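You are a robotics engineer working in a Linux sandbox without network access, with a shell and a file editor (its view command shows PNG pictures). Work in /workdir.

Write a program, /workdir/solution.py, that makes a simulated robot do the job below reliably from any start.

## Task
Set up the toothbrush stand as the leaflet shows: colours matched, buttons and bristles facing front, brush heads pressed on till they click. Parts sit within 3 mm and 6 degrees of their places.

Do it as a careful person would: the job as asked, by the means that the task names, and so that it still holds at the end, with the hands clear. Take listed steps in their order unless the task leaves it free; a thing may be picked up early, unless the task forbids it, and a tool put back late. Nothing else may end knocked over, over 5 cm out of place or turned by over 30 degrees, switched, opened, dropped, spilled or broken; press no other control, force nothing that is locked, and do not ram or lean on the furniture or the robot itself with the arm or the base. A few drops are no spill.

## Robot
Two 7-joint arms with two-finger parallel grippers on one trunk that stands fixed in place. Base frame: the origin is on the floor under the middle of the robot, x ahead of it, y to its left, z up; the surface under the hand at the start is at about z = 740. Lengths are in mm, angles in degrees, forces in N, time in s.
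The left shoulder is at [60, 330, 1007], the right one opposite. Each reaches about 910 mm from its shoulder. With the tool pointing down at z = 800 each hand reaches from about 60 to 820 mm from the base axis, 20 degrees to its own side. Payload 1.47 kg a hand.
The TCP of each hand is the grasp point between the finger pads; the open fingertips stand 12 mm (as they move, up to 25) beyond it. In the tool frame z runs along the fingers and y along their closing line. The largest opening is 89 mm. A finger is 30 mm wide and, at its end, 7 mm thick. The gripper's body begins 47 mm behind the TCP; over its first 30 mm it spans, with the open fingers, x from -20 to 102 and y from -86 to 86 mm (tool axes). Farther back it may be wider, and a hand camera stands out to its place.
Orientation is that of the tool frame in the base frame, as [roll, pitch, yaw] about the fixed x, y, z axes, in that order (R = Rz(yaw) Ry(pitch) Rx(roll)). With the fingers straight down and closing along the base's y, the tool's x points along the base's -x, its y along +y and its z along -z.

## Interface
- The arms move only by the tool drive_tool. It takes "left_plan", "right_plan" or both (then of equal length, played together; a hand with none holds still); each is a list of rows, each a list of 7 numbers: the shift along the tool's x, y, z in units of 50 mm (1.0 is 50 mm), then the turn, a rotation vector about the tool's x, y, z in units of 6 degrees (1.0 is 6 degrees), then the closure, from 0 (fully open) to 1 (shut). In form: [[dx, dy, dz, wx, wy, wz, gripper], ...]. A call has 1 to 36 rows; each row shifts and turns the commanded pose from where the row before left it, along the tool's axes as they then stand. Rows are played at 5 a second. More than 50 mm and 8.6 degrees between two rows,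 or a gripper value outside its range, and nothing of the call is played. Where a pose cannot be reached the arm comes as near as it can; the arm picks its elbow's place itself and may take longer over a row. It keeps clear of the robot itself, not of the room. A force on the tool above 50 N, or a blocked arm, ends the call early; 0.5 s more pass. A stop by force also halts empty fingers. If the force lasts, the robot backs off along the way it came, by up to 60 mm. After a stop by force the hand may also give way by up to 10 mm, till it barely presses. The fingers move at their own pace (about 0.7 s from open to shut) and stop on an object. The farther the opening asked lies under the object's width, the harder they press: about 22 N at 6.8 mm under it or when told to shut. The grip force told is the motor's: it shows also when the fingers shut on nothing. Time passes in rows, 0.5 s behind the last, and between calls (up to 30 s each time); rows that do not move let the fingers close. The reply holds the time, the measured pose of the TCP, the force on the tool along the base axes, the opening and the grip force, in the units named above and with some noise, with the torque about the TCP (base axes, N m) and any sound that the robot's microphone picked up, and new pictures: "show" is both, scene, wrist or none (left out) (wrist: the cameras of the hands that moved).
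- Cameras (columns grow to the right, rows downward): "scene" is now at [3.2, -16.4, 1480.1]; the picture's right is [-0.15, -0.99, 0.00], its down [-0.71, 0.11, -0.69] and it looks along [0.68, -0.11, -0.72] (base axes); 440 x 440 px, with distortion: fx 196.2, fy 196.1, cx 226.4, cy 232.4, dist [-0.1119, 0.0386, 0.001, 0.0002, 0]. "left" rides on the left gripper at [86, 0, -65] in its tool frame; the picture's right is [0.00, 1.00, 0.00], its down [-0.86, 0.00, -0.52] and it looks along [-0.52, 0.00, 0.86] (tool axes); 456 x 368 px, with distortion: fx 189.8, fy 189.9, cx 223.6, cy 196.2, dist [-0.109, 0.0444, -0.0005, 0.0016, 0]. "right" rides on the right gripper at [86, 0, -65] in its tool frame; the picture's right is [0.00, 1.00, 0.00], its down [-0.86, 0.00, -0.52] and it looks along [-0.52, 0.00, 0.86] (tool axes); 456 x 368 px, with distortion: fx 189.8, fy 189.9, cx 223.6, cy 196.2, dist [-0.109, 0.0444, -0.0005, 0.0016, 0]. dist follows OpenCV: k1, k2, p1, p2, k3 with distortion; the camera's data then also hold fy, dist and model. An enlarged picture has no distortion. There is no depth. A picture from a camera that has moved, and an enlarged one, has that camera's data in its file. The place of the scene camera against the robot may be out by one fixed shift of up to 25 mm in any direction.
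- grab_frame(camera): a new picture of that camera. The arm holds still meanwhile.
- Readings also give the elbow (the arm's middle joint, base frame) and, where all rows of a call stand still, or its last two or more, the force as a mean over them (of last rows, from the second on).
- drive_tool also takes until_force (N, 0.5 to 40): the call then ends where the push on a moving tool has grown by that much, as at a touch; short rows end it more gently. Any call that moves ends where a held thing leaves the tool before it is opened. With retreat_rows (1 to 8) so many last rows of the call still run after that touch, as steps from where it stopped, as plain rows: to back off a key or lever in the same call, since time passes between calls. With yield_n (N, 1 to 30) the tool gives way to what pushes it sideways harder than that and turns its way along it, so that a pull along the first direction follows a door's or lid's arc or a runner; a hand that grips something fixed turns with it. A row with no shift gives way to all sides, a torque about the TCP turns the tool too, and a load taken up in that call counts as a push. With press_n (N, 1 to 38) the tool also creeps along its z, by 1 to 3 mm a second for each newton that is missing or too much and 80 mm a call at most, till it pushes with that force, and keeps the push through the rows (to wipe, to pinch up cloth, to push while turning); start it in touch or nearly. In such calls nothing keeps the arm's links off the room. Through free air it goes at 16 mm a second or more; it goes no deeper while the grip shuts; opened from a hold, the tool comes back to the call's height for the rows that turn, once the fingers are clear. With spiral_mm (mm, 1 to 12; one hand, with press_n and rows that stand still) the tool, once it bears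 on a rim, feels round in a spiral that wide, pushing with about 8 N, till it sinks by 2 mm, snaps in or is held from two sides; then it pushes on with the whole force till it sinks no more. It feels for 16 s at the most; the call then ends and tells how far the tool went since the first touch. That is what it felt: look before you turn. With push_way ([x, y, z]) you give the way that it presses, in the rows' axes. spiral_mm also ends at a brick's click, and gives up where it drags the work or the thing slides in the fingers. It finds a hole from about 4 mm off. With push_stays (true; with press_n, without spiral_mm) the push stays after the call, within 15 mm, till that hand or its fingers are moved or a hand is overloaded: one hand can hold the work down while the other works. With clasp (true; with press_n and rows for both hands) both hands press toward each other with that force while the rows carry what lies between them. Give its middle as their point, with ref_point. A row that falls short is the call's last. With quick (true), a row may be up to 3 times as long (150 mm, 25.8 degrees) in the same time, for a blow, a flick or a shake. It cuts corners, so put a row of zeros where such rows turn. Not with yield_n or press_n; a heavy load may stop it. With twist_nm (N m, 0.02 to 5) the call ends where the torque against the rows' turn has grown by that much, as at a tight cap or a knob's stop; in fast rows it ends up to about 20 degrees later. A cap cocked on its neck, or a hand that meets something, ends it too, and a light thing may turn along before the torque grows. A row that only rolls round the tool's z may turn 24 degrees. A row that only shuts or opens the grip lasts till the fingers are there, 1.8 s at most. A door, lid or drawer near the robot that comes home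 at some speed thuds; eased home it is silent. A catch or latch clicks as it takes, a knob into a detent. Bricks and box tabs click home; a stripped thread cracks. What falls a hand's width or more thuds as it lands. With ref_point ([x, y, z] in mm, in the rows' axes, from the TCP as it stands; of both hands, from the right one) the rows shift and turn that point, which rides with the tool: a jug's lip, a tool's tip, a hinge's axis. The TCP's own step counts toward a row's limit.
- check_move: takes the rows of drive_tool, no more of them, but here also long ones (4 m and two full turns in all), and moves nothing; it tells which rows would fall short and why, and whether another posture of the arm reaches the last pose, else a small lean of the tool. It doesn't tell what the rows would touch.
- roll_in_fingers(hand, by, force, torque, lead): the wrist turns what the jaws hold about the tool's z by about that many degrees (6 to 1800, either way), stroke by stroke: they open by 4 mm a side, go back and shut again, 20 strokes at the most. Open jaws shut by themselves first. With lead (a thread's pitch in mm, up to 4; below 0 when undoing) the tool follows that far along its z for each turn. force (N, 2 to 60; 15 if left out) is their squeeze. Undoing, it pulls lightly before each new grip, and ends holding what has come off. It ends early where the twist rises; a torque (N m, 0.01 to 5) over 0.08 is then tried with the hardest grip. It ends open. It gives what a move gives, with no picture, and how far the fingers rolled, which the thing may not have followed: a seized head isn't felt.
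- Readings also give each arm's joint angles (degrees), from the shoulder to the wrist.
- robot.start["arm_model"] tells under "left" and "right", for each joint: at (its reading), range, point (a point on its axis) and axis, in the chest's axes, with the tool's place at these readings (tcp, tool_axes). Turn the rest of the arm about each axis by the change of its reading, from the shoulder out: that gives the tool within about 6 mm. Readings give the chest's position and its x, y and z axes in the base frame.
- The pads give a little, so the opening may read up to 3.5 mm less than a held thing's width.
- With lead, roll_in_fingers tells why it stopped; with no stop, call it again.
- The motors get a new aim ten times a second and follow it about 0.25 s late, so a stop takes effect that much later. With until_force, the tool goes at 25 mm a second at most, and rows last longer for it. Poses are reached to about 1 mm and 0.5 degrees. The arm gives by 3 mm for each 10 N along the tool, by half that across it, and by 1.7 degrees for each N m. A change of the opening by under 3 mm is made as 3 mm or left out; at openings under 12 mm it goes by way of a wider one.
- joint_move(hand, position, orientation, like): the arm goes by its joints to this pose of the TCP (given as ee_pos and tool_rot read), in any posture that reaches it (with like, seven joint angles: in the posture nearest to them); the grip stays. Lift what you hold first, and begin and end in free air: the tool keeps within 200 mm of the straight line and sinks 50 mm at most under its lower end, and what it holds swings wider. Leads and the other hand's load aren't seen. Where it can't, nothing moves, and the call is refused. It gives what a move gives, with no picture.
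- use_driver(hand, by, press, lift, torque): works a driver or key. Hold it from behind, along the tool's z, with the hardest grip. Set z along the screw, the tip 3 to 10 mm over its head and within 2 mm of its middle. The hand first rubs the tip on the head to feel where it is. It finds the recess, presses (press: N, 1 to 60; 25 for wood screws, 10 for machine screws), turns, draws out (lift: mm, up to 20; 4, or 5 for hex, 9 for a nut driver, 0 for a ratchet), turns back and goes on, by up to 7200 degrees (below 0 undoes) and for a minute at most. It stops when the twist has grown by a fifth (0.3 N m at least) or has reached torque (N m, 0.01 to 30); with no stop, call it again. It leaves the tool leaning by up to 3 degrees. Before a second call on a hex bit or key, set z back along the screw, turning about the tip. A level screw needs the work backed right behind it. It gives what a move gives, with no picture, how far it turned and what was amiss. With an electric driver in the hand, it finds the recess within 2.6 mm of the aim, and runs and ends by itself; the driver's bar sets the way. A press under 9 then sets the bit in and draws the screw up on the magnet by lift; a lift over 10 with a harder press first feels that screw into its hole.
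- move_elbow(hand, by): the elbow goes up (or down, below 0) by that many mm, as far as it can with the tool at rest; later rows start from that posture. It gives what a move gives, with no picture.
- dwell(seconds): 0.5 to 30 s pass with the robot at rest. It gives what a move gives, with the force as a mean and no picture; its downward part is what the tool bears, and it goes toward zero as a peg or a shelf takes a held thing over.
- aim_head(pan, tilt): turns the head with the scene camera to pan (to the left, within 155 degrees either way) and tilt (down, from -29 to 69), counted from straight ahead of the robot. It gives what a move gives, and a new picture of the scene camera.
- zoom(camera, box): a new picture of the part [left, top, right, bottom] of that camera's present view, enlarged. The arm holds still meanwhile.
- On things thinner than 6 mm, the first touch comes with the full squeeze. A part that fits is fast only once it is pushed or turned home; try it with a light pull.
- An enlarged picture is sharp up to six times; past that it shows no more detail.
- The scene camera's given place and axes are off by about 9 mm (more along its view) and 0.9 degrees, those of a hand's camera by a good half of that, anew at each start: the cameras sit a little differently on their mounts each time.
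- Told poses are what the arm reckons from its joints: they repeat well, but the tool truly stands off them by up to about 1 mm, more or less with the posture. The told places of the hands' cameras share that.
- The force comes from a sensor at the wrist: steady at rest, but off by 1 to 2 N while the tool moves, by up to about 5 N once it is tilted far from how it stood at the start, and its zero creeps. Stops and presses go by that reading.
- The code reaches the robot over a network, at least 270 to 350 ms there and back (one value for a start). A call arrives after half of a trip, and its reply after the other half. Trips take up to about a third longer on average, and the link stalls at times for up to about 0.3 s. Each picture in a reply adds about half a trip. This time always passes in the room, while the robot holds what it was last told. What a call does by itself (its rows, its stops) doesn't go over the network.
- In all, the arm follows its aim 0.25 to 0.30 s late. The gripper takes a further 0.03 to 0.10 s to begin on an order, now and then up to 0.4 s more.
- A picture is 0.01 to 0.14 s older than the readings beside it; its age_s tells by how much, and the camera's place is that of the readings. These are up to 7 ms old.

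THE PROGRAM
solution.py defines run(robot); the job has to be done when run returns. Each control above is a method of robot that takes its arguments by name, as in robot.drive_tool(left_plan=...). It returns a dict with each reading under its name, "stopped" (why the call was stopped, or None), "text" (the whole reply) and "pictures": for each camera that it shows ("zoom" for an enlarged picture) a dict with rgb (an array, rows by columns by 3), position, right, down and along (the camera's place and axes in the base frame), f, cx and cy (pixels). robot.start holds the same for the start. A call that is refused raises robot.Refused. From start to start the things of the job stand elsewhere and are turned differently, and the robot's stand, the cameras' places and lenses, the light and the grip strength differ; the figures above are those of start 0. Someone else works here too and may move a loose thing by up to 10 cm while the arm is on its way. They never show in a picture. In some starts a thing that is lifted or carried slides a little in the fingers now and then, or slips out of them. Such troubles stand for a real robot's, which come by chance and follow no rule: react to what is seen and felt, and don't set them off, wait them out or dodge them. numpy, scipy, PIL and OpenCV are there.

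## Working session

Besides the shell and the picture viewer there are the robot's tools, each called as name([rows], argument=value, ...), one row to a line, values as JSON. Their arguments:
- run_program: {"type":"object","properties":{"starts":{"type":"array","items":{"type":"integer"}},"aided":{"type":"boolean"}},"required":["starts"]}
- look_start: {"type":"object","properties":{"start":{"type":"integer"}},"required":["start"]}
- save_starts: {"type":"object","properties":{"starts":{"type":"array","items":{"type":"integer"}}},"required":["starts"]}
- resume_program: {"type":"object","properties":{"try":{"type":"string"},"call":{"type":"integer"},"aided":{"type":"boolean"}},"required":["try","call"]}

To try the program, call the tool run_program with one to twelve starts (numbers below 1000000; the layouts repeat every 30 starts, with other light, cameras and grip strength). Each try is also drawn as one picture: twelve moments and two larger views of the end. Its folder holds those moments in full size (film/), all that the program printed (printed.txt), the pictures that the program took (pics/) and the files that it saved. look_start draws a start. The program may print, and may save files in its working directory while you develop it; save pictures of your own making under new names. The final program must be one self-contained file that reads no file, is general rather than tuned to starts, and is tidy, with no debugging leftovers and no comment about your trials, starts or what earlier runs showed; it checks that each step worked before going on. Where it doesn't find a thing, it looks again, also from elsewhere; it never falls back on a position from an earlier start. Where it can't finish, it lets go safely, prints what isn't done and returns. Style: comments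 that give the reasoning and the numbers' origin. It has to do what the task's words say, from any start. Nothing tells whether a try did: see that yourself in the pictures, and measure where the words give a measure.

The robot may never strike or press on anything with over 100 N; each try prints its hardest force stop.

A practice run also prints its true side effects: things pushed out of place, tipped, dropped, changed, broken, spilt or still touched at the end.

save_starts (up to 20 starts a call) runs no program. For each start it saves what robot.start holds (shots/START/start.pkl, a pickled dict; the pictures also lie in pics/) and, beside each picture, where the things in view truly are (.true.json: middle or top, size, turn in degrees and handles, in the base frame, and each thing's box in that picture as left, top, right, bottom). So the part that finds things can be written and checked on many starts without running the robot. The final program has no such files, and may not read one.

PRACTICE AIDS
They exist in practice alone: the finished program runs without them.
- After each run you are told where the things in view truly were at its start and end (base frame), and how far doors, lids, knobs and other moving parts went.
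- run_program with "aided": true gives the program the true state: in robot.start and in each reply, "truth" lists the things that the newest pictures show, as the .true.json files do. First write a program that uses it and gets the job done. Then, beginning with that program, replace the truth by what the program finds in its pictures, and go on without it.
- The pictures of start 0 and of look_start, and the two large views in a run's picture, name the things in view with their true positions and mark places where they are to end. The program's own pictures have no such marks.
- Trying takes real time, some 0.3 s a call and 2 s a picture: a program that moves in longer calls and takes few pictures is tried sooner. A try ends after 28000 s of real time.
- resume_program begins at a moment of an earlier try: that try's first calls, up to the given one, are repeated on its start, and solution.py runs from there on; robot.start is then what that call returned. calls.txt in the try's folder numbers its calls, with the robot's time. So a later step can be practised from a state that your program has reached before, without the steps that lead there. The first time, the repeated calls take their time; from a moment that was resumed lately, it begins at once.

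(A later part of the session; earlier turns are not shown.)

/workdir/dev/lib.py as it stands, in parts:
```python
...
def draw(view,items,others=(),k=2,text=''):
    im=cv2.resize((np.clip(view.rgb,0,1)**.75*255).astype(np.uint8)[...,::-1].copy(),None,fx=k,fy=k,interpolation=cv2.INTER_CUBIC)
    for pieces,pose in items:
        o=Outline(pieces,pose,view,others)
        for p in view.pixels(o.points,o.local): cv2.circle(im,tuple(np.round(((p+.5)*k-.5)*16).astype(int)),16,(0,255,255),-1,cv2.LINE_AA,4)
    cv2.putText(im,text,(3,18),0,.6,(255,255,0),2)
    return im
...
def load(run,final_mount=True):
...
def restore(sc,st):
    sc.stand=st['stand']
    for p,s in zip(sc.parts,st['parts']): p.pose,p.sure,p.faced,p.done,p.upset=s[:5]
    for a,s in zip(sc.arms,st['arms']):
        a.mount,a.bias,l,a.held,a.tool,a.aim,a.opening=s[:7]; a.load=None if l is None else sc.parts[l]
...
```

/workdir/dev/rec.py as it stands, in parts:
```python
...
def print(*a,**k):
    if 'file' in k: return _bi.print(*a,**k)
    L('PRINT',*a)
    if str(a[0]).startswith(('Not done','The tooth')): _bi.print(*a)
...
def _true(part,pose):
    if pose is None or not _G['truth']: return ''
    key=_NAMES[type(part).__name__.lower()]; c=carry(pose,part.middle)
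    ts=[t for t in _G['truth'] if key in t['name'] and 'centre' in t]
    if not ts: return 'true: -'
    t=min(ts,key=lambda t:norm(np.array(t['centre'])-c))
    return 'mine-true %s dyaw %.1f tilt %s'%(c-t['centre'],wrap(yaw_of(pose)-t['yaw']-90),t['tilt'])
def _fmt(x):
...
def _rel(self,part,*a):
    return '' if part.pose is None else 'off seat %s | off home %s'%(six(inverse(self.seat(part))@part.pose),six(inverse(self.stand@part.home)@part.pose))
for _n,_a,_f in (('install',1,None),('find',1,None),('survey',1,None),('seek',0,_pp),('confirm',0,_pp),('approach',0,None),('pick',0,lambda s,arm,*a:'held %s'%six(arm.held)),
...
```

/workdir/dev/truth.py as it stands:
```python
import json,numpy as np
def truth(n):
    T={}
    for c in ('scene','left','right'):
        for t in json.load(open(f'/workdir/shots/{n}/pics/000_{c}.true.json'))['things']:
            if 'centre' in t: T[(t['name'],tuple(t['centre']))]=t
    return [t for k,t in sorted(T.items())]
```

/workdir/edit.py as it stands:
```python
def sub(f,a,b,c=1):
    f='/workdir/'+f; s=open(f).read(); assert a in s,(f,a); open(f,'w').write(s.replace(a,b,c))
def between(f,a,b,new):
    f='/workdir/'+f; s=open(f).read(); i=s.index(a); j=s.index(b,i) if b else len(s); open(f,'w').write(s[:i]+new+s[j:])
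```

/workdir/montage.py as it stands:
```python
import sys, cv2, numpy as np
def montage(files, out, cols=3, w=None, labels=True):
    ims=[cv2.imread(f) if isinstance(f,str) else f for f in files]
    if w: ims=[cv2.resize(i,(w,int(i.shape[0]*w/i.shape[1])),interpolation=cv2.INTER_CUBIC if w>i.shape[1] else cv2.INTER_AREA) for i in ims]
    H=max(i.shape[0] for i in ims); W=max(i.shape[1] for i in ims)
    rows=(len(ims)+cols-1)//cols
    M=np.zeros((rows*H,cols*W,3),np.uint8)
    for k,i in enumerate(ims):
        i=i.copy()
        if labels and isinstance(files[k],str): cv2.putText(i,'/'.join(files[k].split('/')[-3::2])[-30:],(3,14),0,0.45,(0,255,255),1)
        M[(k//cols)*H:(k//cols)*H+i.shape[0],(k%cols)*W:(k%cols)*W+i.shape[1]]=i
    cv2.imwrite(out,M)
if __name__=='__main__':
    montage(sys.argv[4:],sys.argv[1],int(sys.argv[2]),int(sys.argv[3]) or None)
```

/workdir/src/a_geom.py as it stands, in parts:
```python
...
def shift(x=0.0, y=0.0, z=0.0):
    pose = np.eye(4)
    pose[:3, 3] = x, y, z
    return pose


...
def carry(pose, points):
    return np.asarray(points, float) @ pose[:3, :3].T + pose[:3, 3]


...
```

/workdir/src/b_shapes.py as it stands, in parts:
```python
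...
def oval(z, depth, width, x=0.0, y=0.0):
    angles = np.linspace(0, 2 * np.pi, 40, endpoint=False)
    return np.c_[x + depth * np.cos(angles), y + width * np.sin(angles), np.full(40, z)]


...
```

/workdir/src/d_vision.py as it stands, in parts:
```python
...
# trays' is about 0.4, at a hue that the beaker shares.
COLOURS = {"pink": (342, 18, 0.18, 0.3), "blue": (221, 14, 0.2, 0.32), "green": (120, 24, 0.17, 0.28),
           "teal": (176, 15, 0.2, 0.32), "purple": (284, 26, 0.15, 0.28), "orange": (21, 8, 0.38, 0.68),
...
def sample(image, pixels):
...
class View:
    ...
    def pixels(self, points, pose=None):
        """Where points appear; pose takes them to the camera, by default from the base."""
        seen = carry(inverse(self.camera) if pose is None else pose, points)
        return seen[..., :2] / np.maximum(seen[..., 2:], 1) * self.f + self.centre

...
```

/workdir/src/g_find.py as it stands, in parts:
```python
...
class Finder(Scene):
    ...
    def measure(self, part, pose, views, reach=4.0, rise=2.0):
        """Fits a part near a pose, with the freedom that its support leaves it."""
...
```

```bash
cd /workdir/dev; cat > t13.py <<'E'
"""found share of small parts at their true poses in the first left survey"""
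from lib import *
ims=[]
for run in sys.argv[1:]:
    sc,V,d=load(run); n0=[n for n,r in enumerate(d['views']) if r['side']=='left'][6]
    restore(sc,d['views'][n0+3]['state']); vs=V[n0:n0+3]; T=d['views'][n0]['truth'] or d['views'][n0+1]['truth']
    import plansim
    T=truth(int(run.split('start')[1])); rings=sorted([t for t in T if 'name ring' in t['name']],key=lambda t:t['centre'][1])
    for p,t in zip(sc.parts[7:10],(rings[1],rings[2],rings[0])):
        start=shift(*t['centre'])@shift(y=1,z=-2.7); pose,f=sc.measure(p,start,vs)
        hs=[np.median(sample(v.hsv,v.pixels(carry(pose,oval(5,6.8,6.8)))),0) for v in vs]
        print(run,p.name,p.sure,'%.2f'%f,(pose-start)[:3,3],*hs)
        if 'pink' in p.name:
            for v in vs:
                im=draw(v,[(p.pieces,pose)],k=6); c=(v.pixels(carry(pose,[p.middle]))[0]*6).astype(int); f=f'/tmp/v{run}{v.n}.png'
                cv2.imwrite(f,im[max(c[1]-130,0):c[1]+130,max(c[0]-130,0):c[0]+130]); ims.append(f)
import subprocess; subprocess.run(['python3','/workdir/montage.py','/workdir/tmp/t.png','6','240']+ims)
E
python3 t13.py 019_start0 019_start1 019_start2 019_start6 019_start10 019_start13
```

```text
019_start0 green name ring True 0.87 [-0.19  1.17 -2.28] [138.91   0.42   0.65] [141.33   0.36   0.66] [131.64   0.41   0.56]
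019_start0 pink name ring True 0.75 [-0.82  1.59 -0.67] [323.99   0.38   0.86] [323.74   0.35   0.87] [321.43   0.33   0.88]
019_start0 blue name ring True 0.84 [ 0.01  0.96 -0.66] [222.26   0.5    0.72] [219.08   0.56   0.65] [220.28   0.52   0.61]
019_start1 green name ring True 0.85 [-1.17 -0.44 -1.71] [136.62   0.41   0.62] [142.15   0.31   0.64] [130.49   0.41   0.5 ]
019_start1 pink name ring False 0.42 [ 3.46 -3.34 -1.9 ] [307.87   0.27   0.5 ] [320.69   0.28   0.51] [318.23   0.3    0.5 ]
019_start1 blue name ring True 0.73 [-0.63 -0.11  0.08] [223.49   0.46   0.64] [219.12   0.56   0.56] [221.27   0.51   0.48]
019_start2 green name ring True 0.85 [ 0.95 -0.47 -1.69] [141.13   0.42   0.66] [150.84   0.34   0.76] [137.33   0.41   0.65]
019_start2 pink name ring True 0.48 [ 5.04 -3.64 -1.85] [319.8    0.34   0.52] [326.91   0.35   0.57] [323.95   0.33   0.55]
019_start2 blue name ring True 0.74 [ 0.74 -0.69  0.32] [222.96   0.48   0.72] [218.56   0.57   0.7 ] [221.08   0.51   0.64]
019_start6 green name ring True 0.68 [-1.53 -2.2  -2.24] [146.69   0.39   0.66] [153.32   0.34   0.68] [137.78   0.42   0.56]
019_start6 pink name ring True 0.57 [-1.4  -2.24 -1.74] [320.63   0.39   0.83] [321.03   0.37   0.78] [319.76   0.36   0.78]
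019_start6 blue name ring True 0.75 [-1.76 -2.32 -0.68] [223.97   0.52   0.83] [221.69   0.54   0.78] [221.53   0.56   0.67]
019_start10 green name ring True 0.93 [-0.45  0.5  -2.01] [141.25   0.4    0.67] [130.54   0.45   0.48] [127.77   0.42   0.49]
019_start10 pink name ring False 0.39 [ 3.02 -3.92  0.46] [312.31   0.31   0.47] [336.77   0.41   0.51] [322.9    0.32   0.52]
019_start10 blue name ring True 0.79 [-0.53  0.1  -0.2 ] [221.87   0.52   0.68] [217.94   0.55   0.53] [219.83   0.52   0.53]
019_start13 green name ring True 0.80 [0.83 0.03 0.24] [141.74   0.42   0.64] [148.47   0.33   0.65] [128.65   0.39   0.55]
019_start13 pink name ring True 0.83 [0.45 0.31 0.48] [322.43   0.38   0.8 ] [323.82   0.36   0.73] [323.13   0.35   0.81]
019_start13 blue name ring True 0.86 [1.09 0.03 1.02] [222.98   0.51   0.77] [221.91   0.51   0.72] [222.12   0.47   0.57]
```

View /workdir/tmp/t.png

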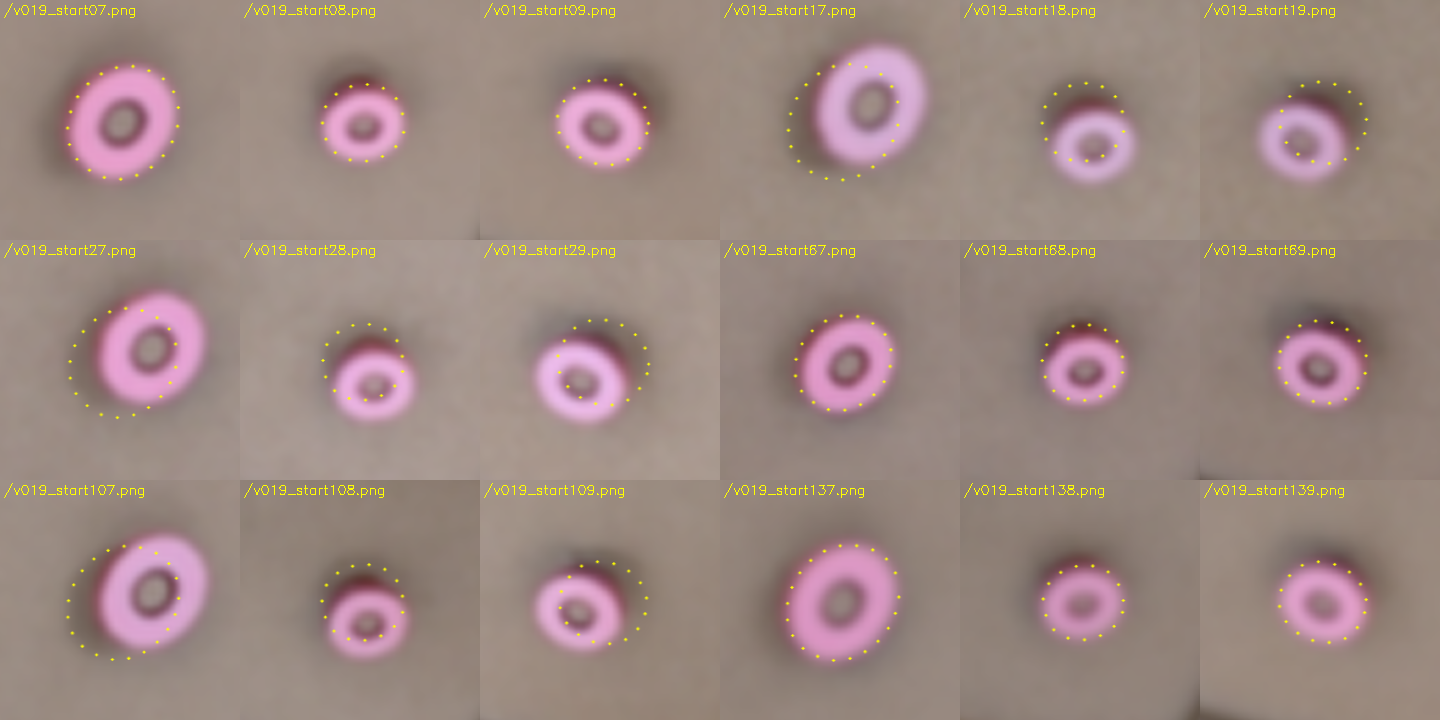

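```bash
cd /workdir && python3 - <<'E'
from edit import *
sub('src/d_vision.py','"pink": (342, 18, 0.18, 0.3)','"pink": (332, 28, 0.16, 0.26)')
sub('src/d_vision.py','"green": (120, 24, 0.17, 0.28)','"green": (126, 27, 0.17, 0.28)')
E
cd dev; python3 t13.py 019_start1 019_start2 019_start6 019_start10 | cut -c1-70; for s in 2 11 13; do echo == $s; grep -n "^> review\|^ *< at_home\|^ *< confirm\|^ *view" ../runs/019_start$s/log.txt | awk '/review drip pan/{f=1} f' | sed 's/pose \[[^]]*\]//; s/| off home.*//; s/  */ /g' | grep -v "review.*\(head\|hood\)" | head -44 | awk '/review/{printf "\n"} {printf "%s ", $0}' | sed 's/[0-9]*: *//g; s/call [0-9]*//g; s/mine-true//g; s/off seat//g' | cut -c1-330; done
```

```text
019_start1 green name ring True 0.87 [-1.17 -0.44 -1.69] [136.62   0.4
019_start1 pink name ring False 0.77 [-0.73 -0.29 -0.18] [306.96   0.2
019_start1 blue name ring True 0.73 [-0.63 -0.11  0.08] [223.49   0.46
019_start2 green name ring True 0.87 [ 0.92 -0.46 -1.57] [141.14   0.4
019_start2 pink name ring True 0.75 [ 0.88 -0.27 -0.17] [318.26   0.36
019_start2 blue name ring True 0.74 [ 0.74 -0.69  0.32] [222.96   0.48
019_start6 green name ring True 0.81 [-1.55 -2.07 -2.12] [146.56   0.3
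019_start6 pink name ring True 0.63 [-1.61 -1.81 -0.6 ] [320.56   0.38
019_start6 blue name ring True 0.75 [-1.76 -2.32 -0.68] [223.97   0.52
019_start10 green name ring True 0.93 [-0.45  0.5  -2.01] [141.25   0.
019_start10 pink name ring False 0.77 [-0.59  0.94 -0.78] [312.52   0.
019_start10 blue name ring True 0.79 [-0.53  0.1  -0.2 ] [221.87   0.5
== 2

> review drip pan view 106  < confirm True yaw 0.1  [-0.38 0.39 0.61] dyaw 0.1 tilt 0  < at_home True  [0.56 1.01 0.31 0.03 0. 0.12]  
> review paste tube view 107  < confirm True yaw 5.5  [ 0.26 -0.11 1.18] dyaw 5.5 tilt 0  < at_home False  [ 0.16 0.51 1.69 -0.11 -0.04 5.53]  
> review sand timer view 108  < confirm True yaw 44.6  [-0.74 0.73 1.09] dyaw -153.4 tilt 0  < at_home True  [ 0.14 0.39 1.09 -0.07 0.07 44.67]  
> review beaker view 109  < confirm True yaw 30.0  [-0.17 0.09 0.24] dyaw 3.0 tilt 0  < at_home True  [-0.19 -0.17 0.73 0.02 0.02 30.07]  
> review green handle view 110  < confirm True yaw 0.4  [-0.41 0.24 0.57] dyaw -0.6 tilt 0  < confirm True yaw 0.4  [-0.43 0.24 0.62] dyaw -0.6 tilt 0  < at_home True  [ 1.01 -0.06 0. 0.04 0.01 0.43]  
> review pink handle view 111  < confirm True yaw -0.8  [-0.47 0.14 0.06] dyaw 0.2 tilt 0  < confirm True yaw -0.8  [-0.47 0.14 0.07] dyaw 0.2 tilt 0  < at_home True  [-0.24 0.19 0.8 -0.2 0.03 -0.4 ]  
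> review blue handle view 112  < confirm True yaw 0.8  [-0.38 0.28 -0.38] dyaw 0.8 tilt 0  < confirm True yaw 0.8  [-0.38 0.28 -0.38] dyaw 0.8 tilt 0  < at_home True  [-0.55 0.36 0.43 -0.15 0. -0.21]  
> review green name ring view 113  < confirm True yaw -29.9  [0.22 0.39 4.54] dyaw 0.1 tilt 0  < at_home False  [ 0.19 0.1 4.42 0.05 0.01 -30.32]  
> review pink name ring view 114  < confirm True yaw -45.4  [1.22 0.41 0.02] dyaw -0.4 tilt 0  < at_home True  [ 0.26 0.31 0.45 -0.04 0.01 -44.59]  
> review blue name ring view 115  < confirm True yaw -14.6  [0.41 0.82 0. ] dyaw 0.4 tilt 0  < at_home True  [ 0.36 0.56 0.88 -0.04 0.02 -15.36]  view 116  
== 11

> review drip pan view 111  < confirm True yaw -0.1  [1.1 2.05 0.6 ] dyaw -0.1 tilt 0  < at_home True  [ 2.84 0.19 0.31 -0.17 0.05 -0.05]  
> review paste tube view 112  < confirm True yaw 0.4  [-0.37 1.87 0.19] dyaw 0.4 tilt 0  < at_home True  [ 0.31 0.08 0.69 -0.03 -0.05 0.52]  
> review sand timer view 113  < confirm True yaw 29.7  [-0.59 1.65 1.15] dyaw 3.7 tilt 0  < at_home True  [ 0.1 -0.08 1.15 0.04 0.02 29.77]  
> review beaker view 114  < confirm True yaw 30.0  [-0.27 1.86 -0.2 ] dyaw -26.0 tilt 0  < at_home True  [-0.49 0.1 0.3 0.02 0.04 30.07]  
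> review green handle view 115  < confirm True yaw 0.1  [-0.26 1.92 -0.14] dyaw -0.9 tilt 0  < confirm True yaw 0.1  [-0.26 1.92 -0.15] dyaw -0.9 tilt 0  < at_home True  [-0.16 -0.09 -0.38 0.01 0.02 1.4 ]  
> review pink handle view 116  < confirm True yaw -0.2  [-0.26 1.4 -0.04] dyaw -0.2 tilt 0  < confirm True yaw -0.1  [-0.26 1.4 -0.05] dyaw -0.1 tilt 0  < at_home True  [-0.8 -0.34 -1.01 0.13 0.07 2.58]  
> review blue handle view 117  < confirm True yaw -1.0  [-0.19 1.53 -0.34] dyaw -0.0 tilt 0  < confirm True yaw -1.0  [-0.19 1.53 -0.36] dyaw -0.0 tilt 0  < at_home True  [-0.5 -0.7 -0.06 0.12 0.01 1.68]  
> review green name ring view 118  < confirm True yaw -46.4  [0.58 1.42 4.37] dyaw -0.4 tilt 0  < at_home False  [ 0.39 0.44 5.02 0.05 0.02 -46.51]  
> review pink name ring view 119  < confirm True yaw -60.1  [0.31 1.31 0.99] dyaw 2.9 tilt 0  < at_home True  [ 0.13 -0.17 1.53 0.07 0.06 -59.95]  
> review blue name ring view 120  < confirm True yaw -14.7  [0.36 2.23 1.26] dyaw 0.3 tilt 0  < at_home True  [ 0.11 -0.37 1.12 0.1 0.03 -13.69]  view 121  
== 13

> review drip pan view 128  < confirm True yaw -0.1  [4.69 1.82 0.08] dyaw -0.1 tilt 0  < at_home True  [ 4.49 0.39 -0.2 0.04 0.05 -0.32]  
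> review paste tube view 129  < confirm True yaw 1.4  [1.11 2.1 0.95] dyaw 1.4 tilt 0  < at_home True  [ 0.19 0.21 1.44 -0.07 0.06 1.21]  
> review sand timer view 130  < confirm True yaw -14.6  [1.16 1.38 0.06] dyaw 96.4 tilt 180  < at_home True  [ 0.05 0.47 0.05 -0.15 0.02 -14.82]  
> review beaker view 131  < confirm True yaw 15.3  [0.78 1.51 0.8 ] dyaw 2.3 tilt 0  < at_home True  [ 0.38 0.69 1.29 -0.01 0.01 15.08]  
> review green handle view 132  < confirm True yaw 0.5  [1.11 1.48 0.78] dyaw -0.5 tilt 0  < confirm True yaw 0.5  [1.11 1.47 0.77] dyaw -0.5 tilt 0  < at_home True  [ 0.58 -0.26 0.06 -0.1 -0.04 0.45]  
> review pink handle view 133  < confirm True yaw -0.1  [0.72 1.33 0.57] dyaw 0.9 tilt 0  < confirm True yaw -0.1  [0.72 1.34 0.58] dyaw 0.9 tilt 0  < at_home True  [ 0.02 -0.63 -0.77 -0.07 0.04 0.68]  
> review blue handle view 134  < confirm True yaw 0.2  [0.49 2.21 1.18] dyaw 0.2 tilt 0  < confirm True yaw 0.2  [0.48 2.21 1.2 ] dyaw 0.2 tilt 0  < at_home True  [ 0.84 -0.47 -0.9 0.15 0.03 0.64]  
> review green name ring view 135  < confirm True yaw -30.5  [1.78 1.72 6.04] dyaw -1.5 tilt 0  < at_home False  [ 0.21 0.21 4.77 0.03 0. -31.03]  
> review pink name ring view 136  < confirm True yaw -44.5  [1.32 2.12 1.69] dyaw 2.5 tilt 0  < at_home True  [ 0.16 -0.18 0.61 -0.03 -0. -44.4 ]  
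> review blue name ring view 137  < confirm True yaw -15.8  [1.24 1.14 2.63] dyaw -3.8 tilt 0  < at_home True  [ 0.3 -0.16 0.94 0.1 0.01 -16.02]  view 138  
```

```bash
cd /workdir && ls && wc -l src/*.py
```

```text
build.py
dev
edit.py
montage.py
pics
resume.py
runs
shots
solution.py
src
start0
tmp
   95 src/a_geom.py
  116 src/b_shapes.py
  195 src/c_arm.py
  260 src/d_vision.py
  260 src/e_parts.py
  188 src/f_scene.py
  181 src/g_find.py
  421 src/h_job.py
   14 src/i_run.py
 1730 total
```

```bash
cd /workdir && cat src/a_geom.py src/b_shapes.py src/c_arm.py
```

```text
"""Sets up the toothbrush stand in the leaflet's order: drip pan; tube, timer and
beaker; handles; name rings; brush heads; hoods.

Each hand first calibrates its camera on the stand. Every part is then found by fitting
its outline to pictures, gripped, measured again in the fingers just over its place, set
in under a force limit and checked in a new picture. A part that is not where it was is
searched for, and one that has fallen over is stood up first.

Lengths are in mm, angles in degrees. Poses are 4x4 matrices. The stand's frame and each
part's frame have z up and x toward the back, so "facing front" is a yaw of zero.
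"""
import functools
import heapq
import itertools

import cv2
import numpy as np
from scipy.ndimage import gaussian_filter1d
from scipy.spatial import ConvexHull
from scipy.spatial.transform import Rotation

UP = np.array([0.0, 0.0, 1.0])


class Setback(Exception):
    """A step did not work; the part is looked for afresh and tried again."""


class Lost(Exception):
    """A part cannot be found."""


# ---------------------------------------------------------------- poses

def shift(x=0.0, y=0.0, z=0.0):
    pose = np.eye(4)
    pose[:3, 3] = x, y, z
    return pose


def turn(x=0.0, y=0.0, z=0.0):
    """The turn by a rotation vector in degrees."""
    pose = np.eye(4)
    pose[:3, :3] = Rotation.from_rotvec([x, y, z], degrees=True).as_matrix()
    return pose


def nudge(six):
    return shift(*six[:3]) @ turn(*six[3:])


def inverse(pose):
    return np.linalg.inv(pose)


def carry(pose, points):
    return np.asarray(points, float) @ pose[:3, :3].T + pose[:3, 3]


def rotation_of(pose):
    return Rotation.from_matrix(pose[:3, :3]).as_rotvec(degrees=True)


def placed_at(pose, point):
    out = pose.copy()
    out[:3, 3] = point
    return out


def yaw_of(pose):
    """The heading of the y axis, which stays level in upright parts and in grasps."""
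    return np.degrees(np.arctan2(-pose[0, 1], pose[1, 1]))


def lean_of(pose):
    return np.degrees(np.arccos(np.clip(pose[2, 2], -1, 1)))


def wrap(angle, period=360.0):
    return (angle + period / 2) % period - period / 2


def norm(vector):
    return np.linalg.norm(vector, axis=-1)


def ramp(value, low, high):
    return np.clip((value - low) / (high - low), 0, 1)


def facing(yaw, tilt=0.0):
    """A tool orientation with a level closing line. At yaw 0 the camera is on the robot's
    side; a positive tilt lowers the camera and points the fingers away from it."""
    return turn(z=yaw) @ turn(y=180 - tilt)


# ---------------------------------------------------------------- shapes

# Heights of the surfaces over the floor, and all sizes below, are measured in pictures.
TABLE, TRAY, PEDESTAL, STAND_TOP = 740.0, 744.0, 751.0, 781.0
HOLE_DEPTH = 18.0


class Piece:
    """A convex solid of one colour. Without a colour it has no outline worth seeking."""

    def __init__(self, colour, points):
        self.colour, self.points = colour, np.array(points, float)
        self.faces = np.unique(ConvexHull(self.points).equations.round(5), axis=0)
        self.middle = (self.points.min(0) + self.points.max(0)) / 2
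        self.radius = norm(self.points - self.middle).max()

    def entry(self, eye, rays):
        """Where each ray from the eye enters, in lengths of that ray; inf for a miss."""
        out = np.full(len(rays), np.inf)
        ahead = self.middle - eye
        near = (rays @ ahead) ** 2 > (ahead @ ahead - self.radius ** 2) * (rays ** 2).sum(1)
        if not near.any():
            return out
        rate = rays[near] @ self.faces[:, :3].T + 1e-12
        reach = -(self.faces[:, :3] @ eye + self.faces[:, 3]) / rate
        enter = np.where(rate < 0, reach, 0).max(1)
        leave = np.where(rate > 0, reach, np.inf).min(1)
        out[near] = np.where(enter < leave, enter, np.inf)
        return out

    def skin(self, pitch):
        """Points on the surface, about a pitch apart."""
        low, high = self.points.min(0), self.points.max(0)
        counts = np.ceil((high - low) / pitch).astype(int) + 1
        grid = np.stack(np.meshgrid(*map(np.linspace, low, high, counts)), -1).reshape(-1, 3)
        gaps = grid @ self.faces[:, :3].T + self.faces[:, 3]
        gap = gaps.max(1, keepdims=True)
        return (grid - gap * self.faces[gaps.argmax(1), :3])[np.abs(gap[:, 0]) < pitch / 2]


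def oval(z, depth, width, x=0.0, y=0.0):
    angles = np.linspace(0, 2 * np.pi, 40, endpoint=False)
    return np.c_[x + depth * np.cos(angles), y + width * np.sin(angles), np.full(40, z)]


def lathe(colour, *profile, x=0.0, y=0.0):
    """A round piece through (height, radius) pairs."""
    return Piece(colour, np.vstack([oval(z, r, r, x, y) for z, r in profile]))


def box(colour, xs, ys, zs):
    return Piece(colour, [(x, y, z) for x in xs for y in ys for z in zs])


HANDLE_HOLES = {"blue": 72.0, "pink": 0.0, "green": -72.0}       # y, on the line x = 0
TUBE_HOLE, TIMER_HOLE, BOSS = (64.0, 86.0), (64.0, 26.0), (64.0, -54.0)


def stand_top():
    """What is seen on the stand, as wafers laid on one another. The origin is the mouth of
    the pink hole."""
    pieces = [box("pale", (-30, 98), (-115, 115), (-0.1, 0))]
    for colour, y in HANDLE_HOLES.items():
        pieces += [lathe(colour, (0, 18.6), (0.02, 18.6), y=y),
                   lathe("pale", (0, 15.6), (0.04, 15.6), y=y)]
    for (x, y), r in ((TUBE_HOLE, 14.25), (TIMER_HOLE, 12.35)):
        pieces.append(lathe("any", (0, r), (0.02, r), x=x, y=y))
    return pieces + [lathe(None, (0, 23.5), (9, 23.5), x=BOSS[0], y=BOSS[1])]


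PLAIN_SPOTS = [(30, -95, 0), (30, 95, 0), (32, 0, 0), (85, 55, 0), (-20, -36, 0)]       # white, on its top
STAND_BODY = box(None, (-30, 98), (-115, 115), (TABLE - STAND_TOP, -0.2))
LEAFLET = box(None, (155, 300), (-240, 240), (TABLE - STAND_TOP, 260))


def pan_shape():
    return [box("teal", (0, 60), (-95, 95), (0, 12.5)), box("teal", (-22, 0), (-9, 9), (0, 14))]


def tube_shape():
    ovals = [oval(*section) for section in ((18, 14.2, 13.7), (32, 14, 15.2), (55, 12, 16.5), (80, 8.2, 18),
                                            (102, 3.6, 19.4), (125, 1, 20.5))]
    body = [Piece("pale", np.vstack(part)) for part in (ovals[:4], ovals[3:5], ovals[4:])]
    return body + [lathe("red", (0, 13.6), (18, 13.6))]


def timer_shape():
    return [lathe("purple", (66, 11.9), (84.5, 11.9), (86, 10.4)),
            lathe("purple", (0, 10.4), (1.5, 11.9), (21, 11.9)), lathe(None, (21, 11), (66, 11))]


def beaker_shape():
    return [lathe("orange", (0, 28.8), (73, 24.5), (75, 22.9))]


def handle_shape(colour):
    panel = [(x, side * y, z) for side in (-1, 1) for x, y, zs in ((-11.9, 5.4, (49, 100)), (-13.9, 4.5, (50, 99)))
             for z in zs]
    return [lathe(colour, (0, 12), (2, 13), (104.5, 13), (130, 9.55)), Piece("white", panel),
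            lathe("white", (130, 3.9), (135, 3.9)), lathe("any", (135, 2.1), (152, 2.1), (154, 1.5))]


def ring_shape(colour):
    return [lathe(colour, (0, 9.4), (4.5, 9.4), (5, 8.9))]


def head_shape():
    tufts = [box(colour, (-11, -1.9), (-4.45, 4.45), zs) for colour, zs in
             (("pale", (52, 58.3)), ("any", (58.3, 64.7)), ("pale", (64.7, 70.5)))]
    return [lathe("pale", (0, 7.4), (20, 6.3), (38, 2.9)), lathe("pale", (38, 2.9), (52, 2.9)),
            box("pale", (-1.9, 2.2), (-5.25, 5.25), (51.5, 71.8))] + tufts


def hood_shape(colour):
    return [box(colour, (-9.3, 9.3), (-8.05, 8.05), (0, 24.8))]

# ---------------------------------------------------------------- arms

FULL_OPENING = 88.7
FOLDED = 155.0                                       # the wrist comes little nearer to the shoulder
DROPPED = "the held thing left the tool"             # in the robot's own words
CAMERA_PLACE = (86.0, 0.0, -65.0)                    # in the tool frame, as specified


def finger_reach(opening):
    """How far the fingertips stand beyond the TCP: they swing on 55 mm links, from the
    specified 12 mm when open to 25 mm at an opening of 18 mm."""
    return np.sqrt(55.0 ** 2 - (opening / 2 - 9.0) ** 2) - 30.0


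def finger_pieces(opening):
    """Both fingers: 30 mm wide, 7 mm thick at the tip and 14 mm from just behind it."""
    inner, tip = opening / 2, finger_reach(opening)
    section = [(inner, tip), (inner + 7, tip), (inner + 14, tip - 9), (inner + 14, -47), (inner, -47)]
    return [Piece(None, [(x, side * y, z) for x in (-15, 15) for y, z in section]) for side in (-1, 1)]


# The rest of the hand, as the other hand's camera shows it: palm, camera, the box across
# from it, and wrist.
HAND = [Piece(None, [(i * x, j * y, z) for i in (-1, 1) for j in (-1, 1)
                     for x, y, z in ((20, 52, -47), (38, 55, -160))]),
        box(None, (70, 108), (-17, 17), (-105, -60)), box(None, (30, 85), (-8, 8), (-130, -85)),
        box(None, (-58, -30), (-16, 16), (-127, -75)), lathe(None, (-160, 42), (-220, 75), (-320, 85))]


@functools.lru_cache
def hand_pieces(opening):
    """The whole hand, with the links that swing out from the knuckles as it opens."""
    knuckle, elbow = finger_reach(opening) - 38, 54 + 0.37 * opening
    section = [(opening / 2 + 14, knuckle), (elbow, knuckle - 27), (elbow, -78), (opening / 2, -78)]
    links = [Piece(None, [(x, side * y, z) for x in (-15, 15) for y, z in section]) for side in (-1, 1)]
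    return finger_pieces(opening) + links + HAND


class Arm:
    def __init__(self, robot, side):
        self.robot, self.side = robot, side
        self.sign = 1 if side == "left" else -1
        self.shoulder = np.array([60.0, 330.0 * self.sign, 1007.0])
        self.park = shift(350, 450 * self.sign, 1080) @ facing(60 * self.sign)
        self.lens = robot.start["pictures"][side]
        self.mount = np.eye(4)        # the true camera in the frame of the told one
        self.bias = np.eye(4)         # corrects this arm's reckoning so that both arms agree
        self.centring = np.eye(4)     # from the told TCP to the fingers' middle, as the camera has it
        self.offset = np.zeros(3)     # from the told TCP to where the camera's told place puts it
        self.white = np.array([1.08, 1.0, 0.92])     # how the camera renders white; at first a usual cast
        self.closure = 0.0
        self.load = self.held = None  # the part in the fingers and its pose in the tool frame
        self.heard = ""
        self.read(robot.start)
        self.aim = self.tool.copy()   # our estimate of the commanded pose

    def read(self, reply):
        self.tool = shift(*reply[self.side + "_ee_pos"])
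        angles = reply[self.side + "_tool_rot"]
        self.tool[:3, :3] = Rotation.from_euler("xyz", angles, degrees=True).as_matrix()
        self.tool = shift(*self.offset) @ self.bias @ self.tool @ self.centring
        self.opening = reply[self.side + "_gripper_width"]
        self.force = np.array(reply[self.side + "_force"])
        self.joints = np.array(reply[self.side + "_joint angles"])

    def stretch(self, pose):
        """Shoulder-to-wrist distance that a tool pose needs at least. By the arm model the
        wrist lies 247 mm behind the TCP and 76 mm off its axis; 649 mm is a straight arm."""
        x, y, z = carry(inverse(pose), self.shoulder)
        return np.hypot(np.hypot(x, y) - 76, z + 247)

    def roll(self, pose):
        """The camera's angle about the tool's axis, counted from the shoulder's side. The
        last joint cannot take the camera under the forearm, which is at 0 and 360; a
        lowered elbow gives some room below 0."""
        x, y, _ = carry(inverse(pose), self.shoulder)
        return (self.sign * np.degrees(np.arctan2(y, x)) + 25) % 360 - 25

    def strain(self, pose):
        """Zero for a pose well within reach, rising toward the limits, and inf beyond."""
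        stretch, roll = self.stretch(pose), self.roll(pose)
        if not FOLDED < stretch < 628 or not -5 < roll < 325:
            return np.inf
        return 5 * ramp(stretch, 580, 628) ** 2 + ramp(stretch, 240, FOLDED) + 2 * ramp(abs(roll - 160), 130, 165)

    def path(self, start, goal, step):
        """Poses along a straight line, turning the way round that the last joint allows."""
        spin = wrap(yaw_of(goal) - yaw_of(start))
        rest = rotation_of(inverse(turn(z=spin) @ start) @ goal)

        def at(share, spin):
            point = start[:3, 3] + share * (goal[:3, 3] - start[:3, 3])
            return placed_at(turn(z=share * spin) @ start @ turn(*share * rest), point)

        if abs(spin) > 25:
            rolls = np.unwrap([self.roll(at(s, spin)) for s in np.linspace(0, 1, 13)], period=360)
            spin += 360 * self.sign * round((self.roll(goal) - rolls[-1]) / 360)
        length = norm(goal[:3, 3] - start[:3, 3])
        count = int(np.ceil(max(length / step, (abs(spin) + norm(rest)) / 8, 1)))
        return [at(k / count, spin) for k in range(1, count + 1)]

    def rows(self, poses, start):
        rows = []
        for pose in poses:
            change = self.centring @ inverse(start) @ pose @ inverse(self.centring)
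            rows.append([*change[:3, 3] / 50, *rotation_of(change) / 6, self.closure])
            start = pose
        return [[float(value) for value in row] for row in rows]

    def drive(self, rows, **options):
        reply = self.robot.drive_tool(**{self.side + "_plan": rows}, **options)
        self.read(reply)
        self.heard += "".join(line for line in reply["text"].split("\n") if "heard" in line)
        return DROPPED if self.load and self.opening < 1 else reply["stopped"]

    def poses(self, goals, step):
        poses = [self.aim]
        for goal in goals:
            poses += self.path(poses[-1], goal, step)
        return poses

    def can_follow(self, *goals):
        poses = self.poses(goals, 40.0)
        poses = poses[::-(len(poses) // 35 + 1)][::-1]
        reply = self.robot.check_move(**{self.side + "_plan": self.rows(poses, self.aim)})
        return "fall short" not in reply["text"]

    def move(self, *goals, step=40.0, trust=0.4, **options):
        """Goes through the goals at so many mm a row and returns why it was stopped, if it
        was. The arm settles up to 1 mm off its command, differently each time, so only the
        share `trust` of a miss is taken into our estimate of the command."""
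        poses = self.poses(goals, step)
        for first in range(0, len(poses) - 1, 36):
            stopped = self.drive(self.rows(poses[first + 1:first + 37], poses[first]), **options)
            if stopped:
                self.aim = self.tool.copy()
                return stopped
        miss = inverse(poses[-1]) @ self.tool
        if norm(miss[:3, 3]) > 8 or norm(rotation_of(miss)) > 5:
            self.aim = self.tool.copy()
            return "the arm fell short"
        self.aim = poses[-1] @ shift(*trust * miss[:3, 3]) @ turn(*min(trust, 0.3) * rotation_of(miss))
        return None

    def straighten(self):
        """At the parking place, takes the posture with the elbow up and the last joint on
        the side of its limit that roll() assumes. The arm's own choice drifts from it."""
        angles = Rotation.from_matrix(self.park[:3, :3]).as_euler("xyz", degrees=True)
        self.read(self.robot.joint_move(hand=self.side, position=self.park[:3, 3].tolist(),
                                        orientation=angles.tolist(), like=[5, -38, -22, 130, -12, 85, -130]))
        self.aim = self.tool.copy()

    def grip(self, opening):
        self.closure = float(np.clip(1 - opening / FULL_OPENING, 0, 1))
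        self.drive([[0.0] * 6 + [self.closure]] * 2)

    def centre(self):
        """Calibration leaves the camera up to 1.5 mm off, more than a hood has room for, so the
        tool frame is moved to where the camera sees the middle between the pads."""
        self.grip(16)
        half, tip = self.opening / 2, finger_reach(self.opening)
        view = self.look(carry(self.tool, [(15, 0, tip), (-15, 0, tip - 15)]), half + 3)
        view.fingers = []
        pads = [box("dark", (-14, 14), (side * half, side * 60), (-30, tip - 1)) for side in (-1, 1)]
        pose, found = fit(pads, self.tool, [view], (2, 2, 2, 0.01, 0.01, 0.01), 3, about=self.tool)
        step = shift(y=(inverse(self.tool) @ pose)[1, 3])
        self.centring, self.tool, self.aim = self.centring @ step, self.tool @ step, self.aim @ step

    def look(self, points=None, margin=0.0):
        """An enlarged picture of the points with a margin in mm, or of the whole field."""
        lens = self.lens
        size = np.array(lens["rgb"].shape[1::-1], float)
        low, high = np.zeros(2), size
        if points is not None:
            camera = self.tool @ shift(*CAMERA_PLACE) @ turn(y=-31.2) @ turn(z=90) @ self.mount
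            seen = carry(inverse(camera), points)
            depth = np.maximum(seen[:, 2:], 30)
            flat = np.vstack([(seen[:, :2] - margin) / depth, (seen[:, :2] + margin) / depth])
            flat = np.clip(flat, -1.4, 1.4)
            square = (flat ** 2).sum(1, keepdims=True)
            bent = flat * (1 + lens["dist"][0] * square + lens["dist"][1] * square ** 2)
            pixels = bent * lens["f"] + [lens["cx"], lens["cy"]]
            # Past six times, an enlargement shows no more detail.
            half = np.clip(np.ptp(pixels, axis=0) / 2, size / 12, size / 2)
            middle = np.clip((pixels.min(0) + pixels.max(0)) / 2, half, size - half)
            low, high = np.maximum(middle - half, 0), np.minimum(middle + half, size)
        picture = self.robot.zoom(camera=self.side, box=[float(v) for v in (*low, *high)])["pictures"]["zoom"]
        # The told TCP and the camera's told place disagree by up to 2 mm. All that is seen hangs
        # on the camera, so the TCP is moved to suit it. Part of a miss is the arm's settling.
        miss = carry(self.bias, picture["position"]) - carry(self.tool @ inverse(self.centring), CAMERA_PLACE)
        self.offset += miss / 2
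        self.tool, self.aim = shift(*miss) @ self.tool, shift(*miss / 2) @ self.aim
        return View(picture, self)
```

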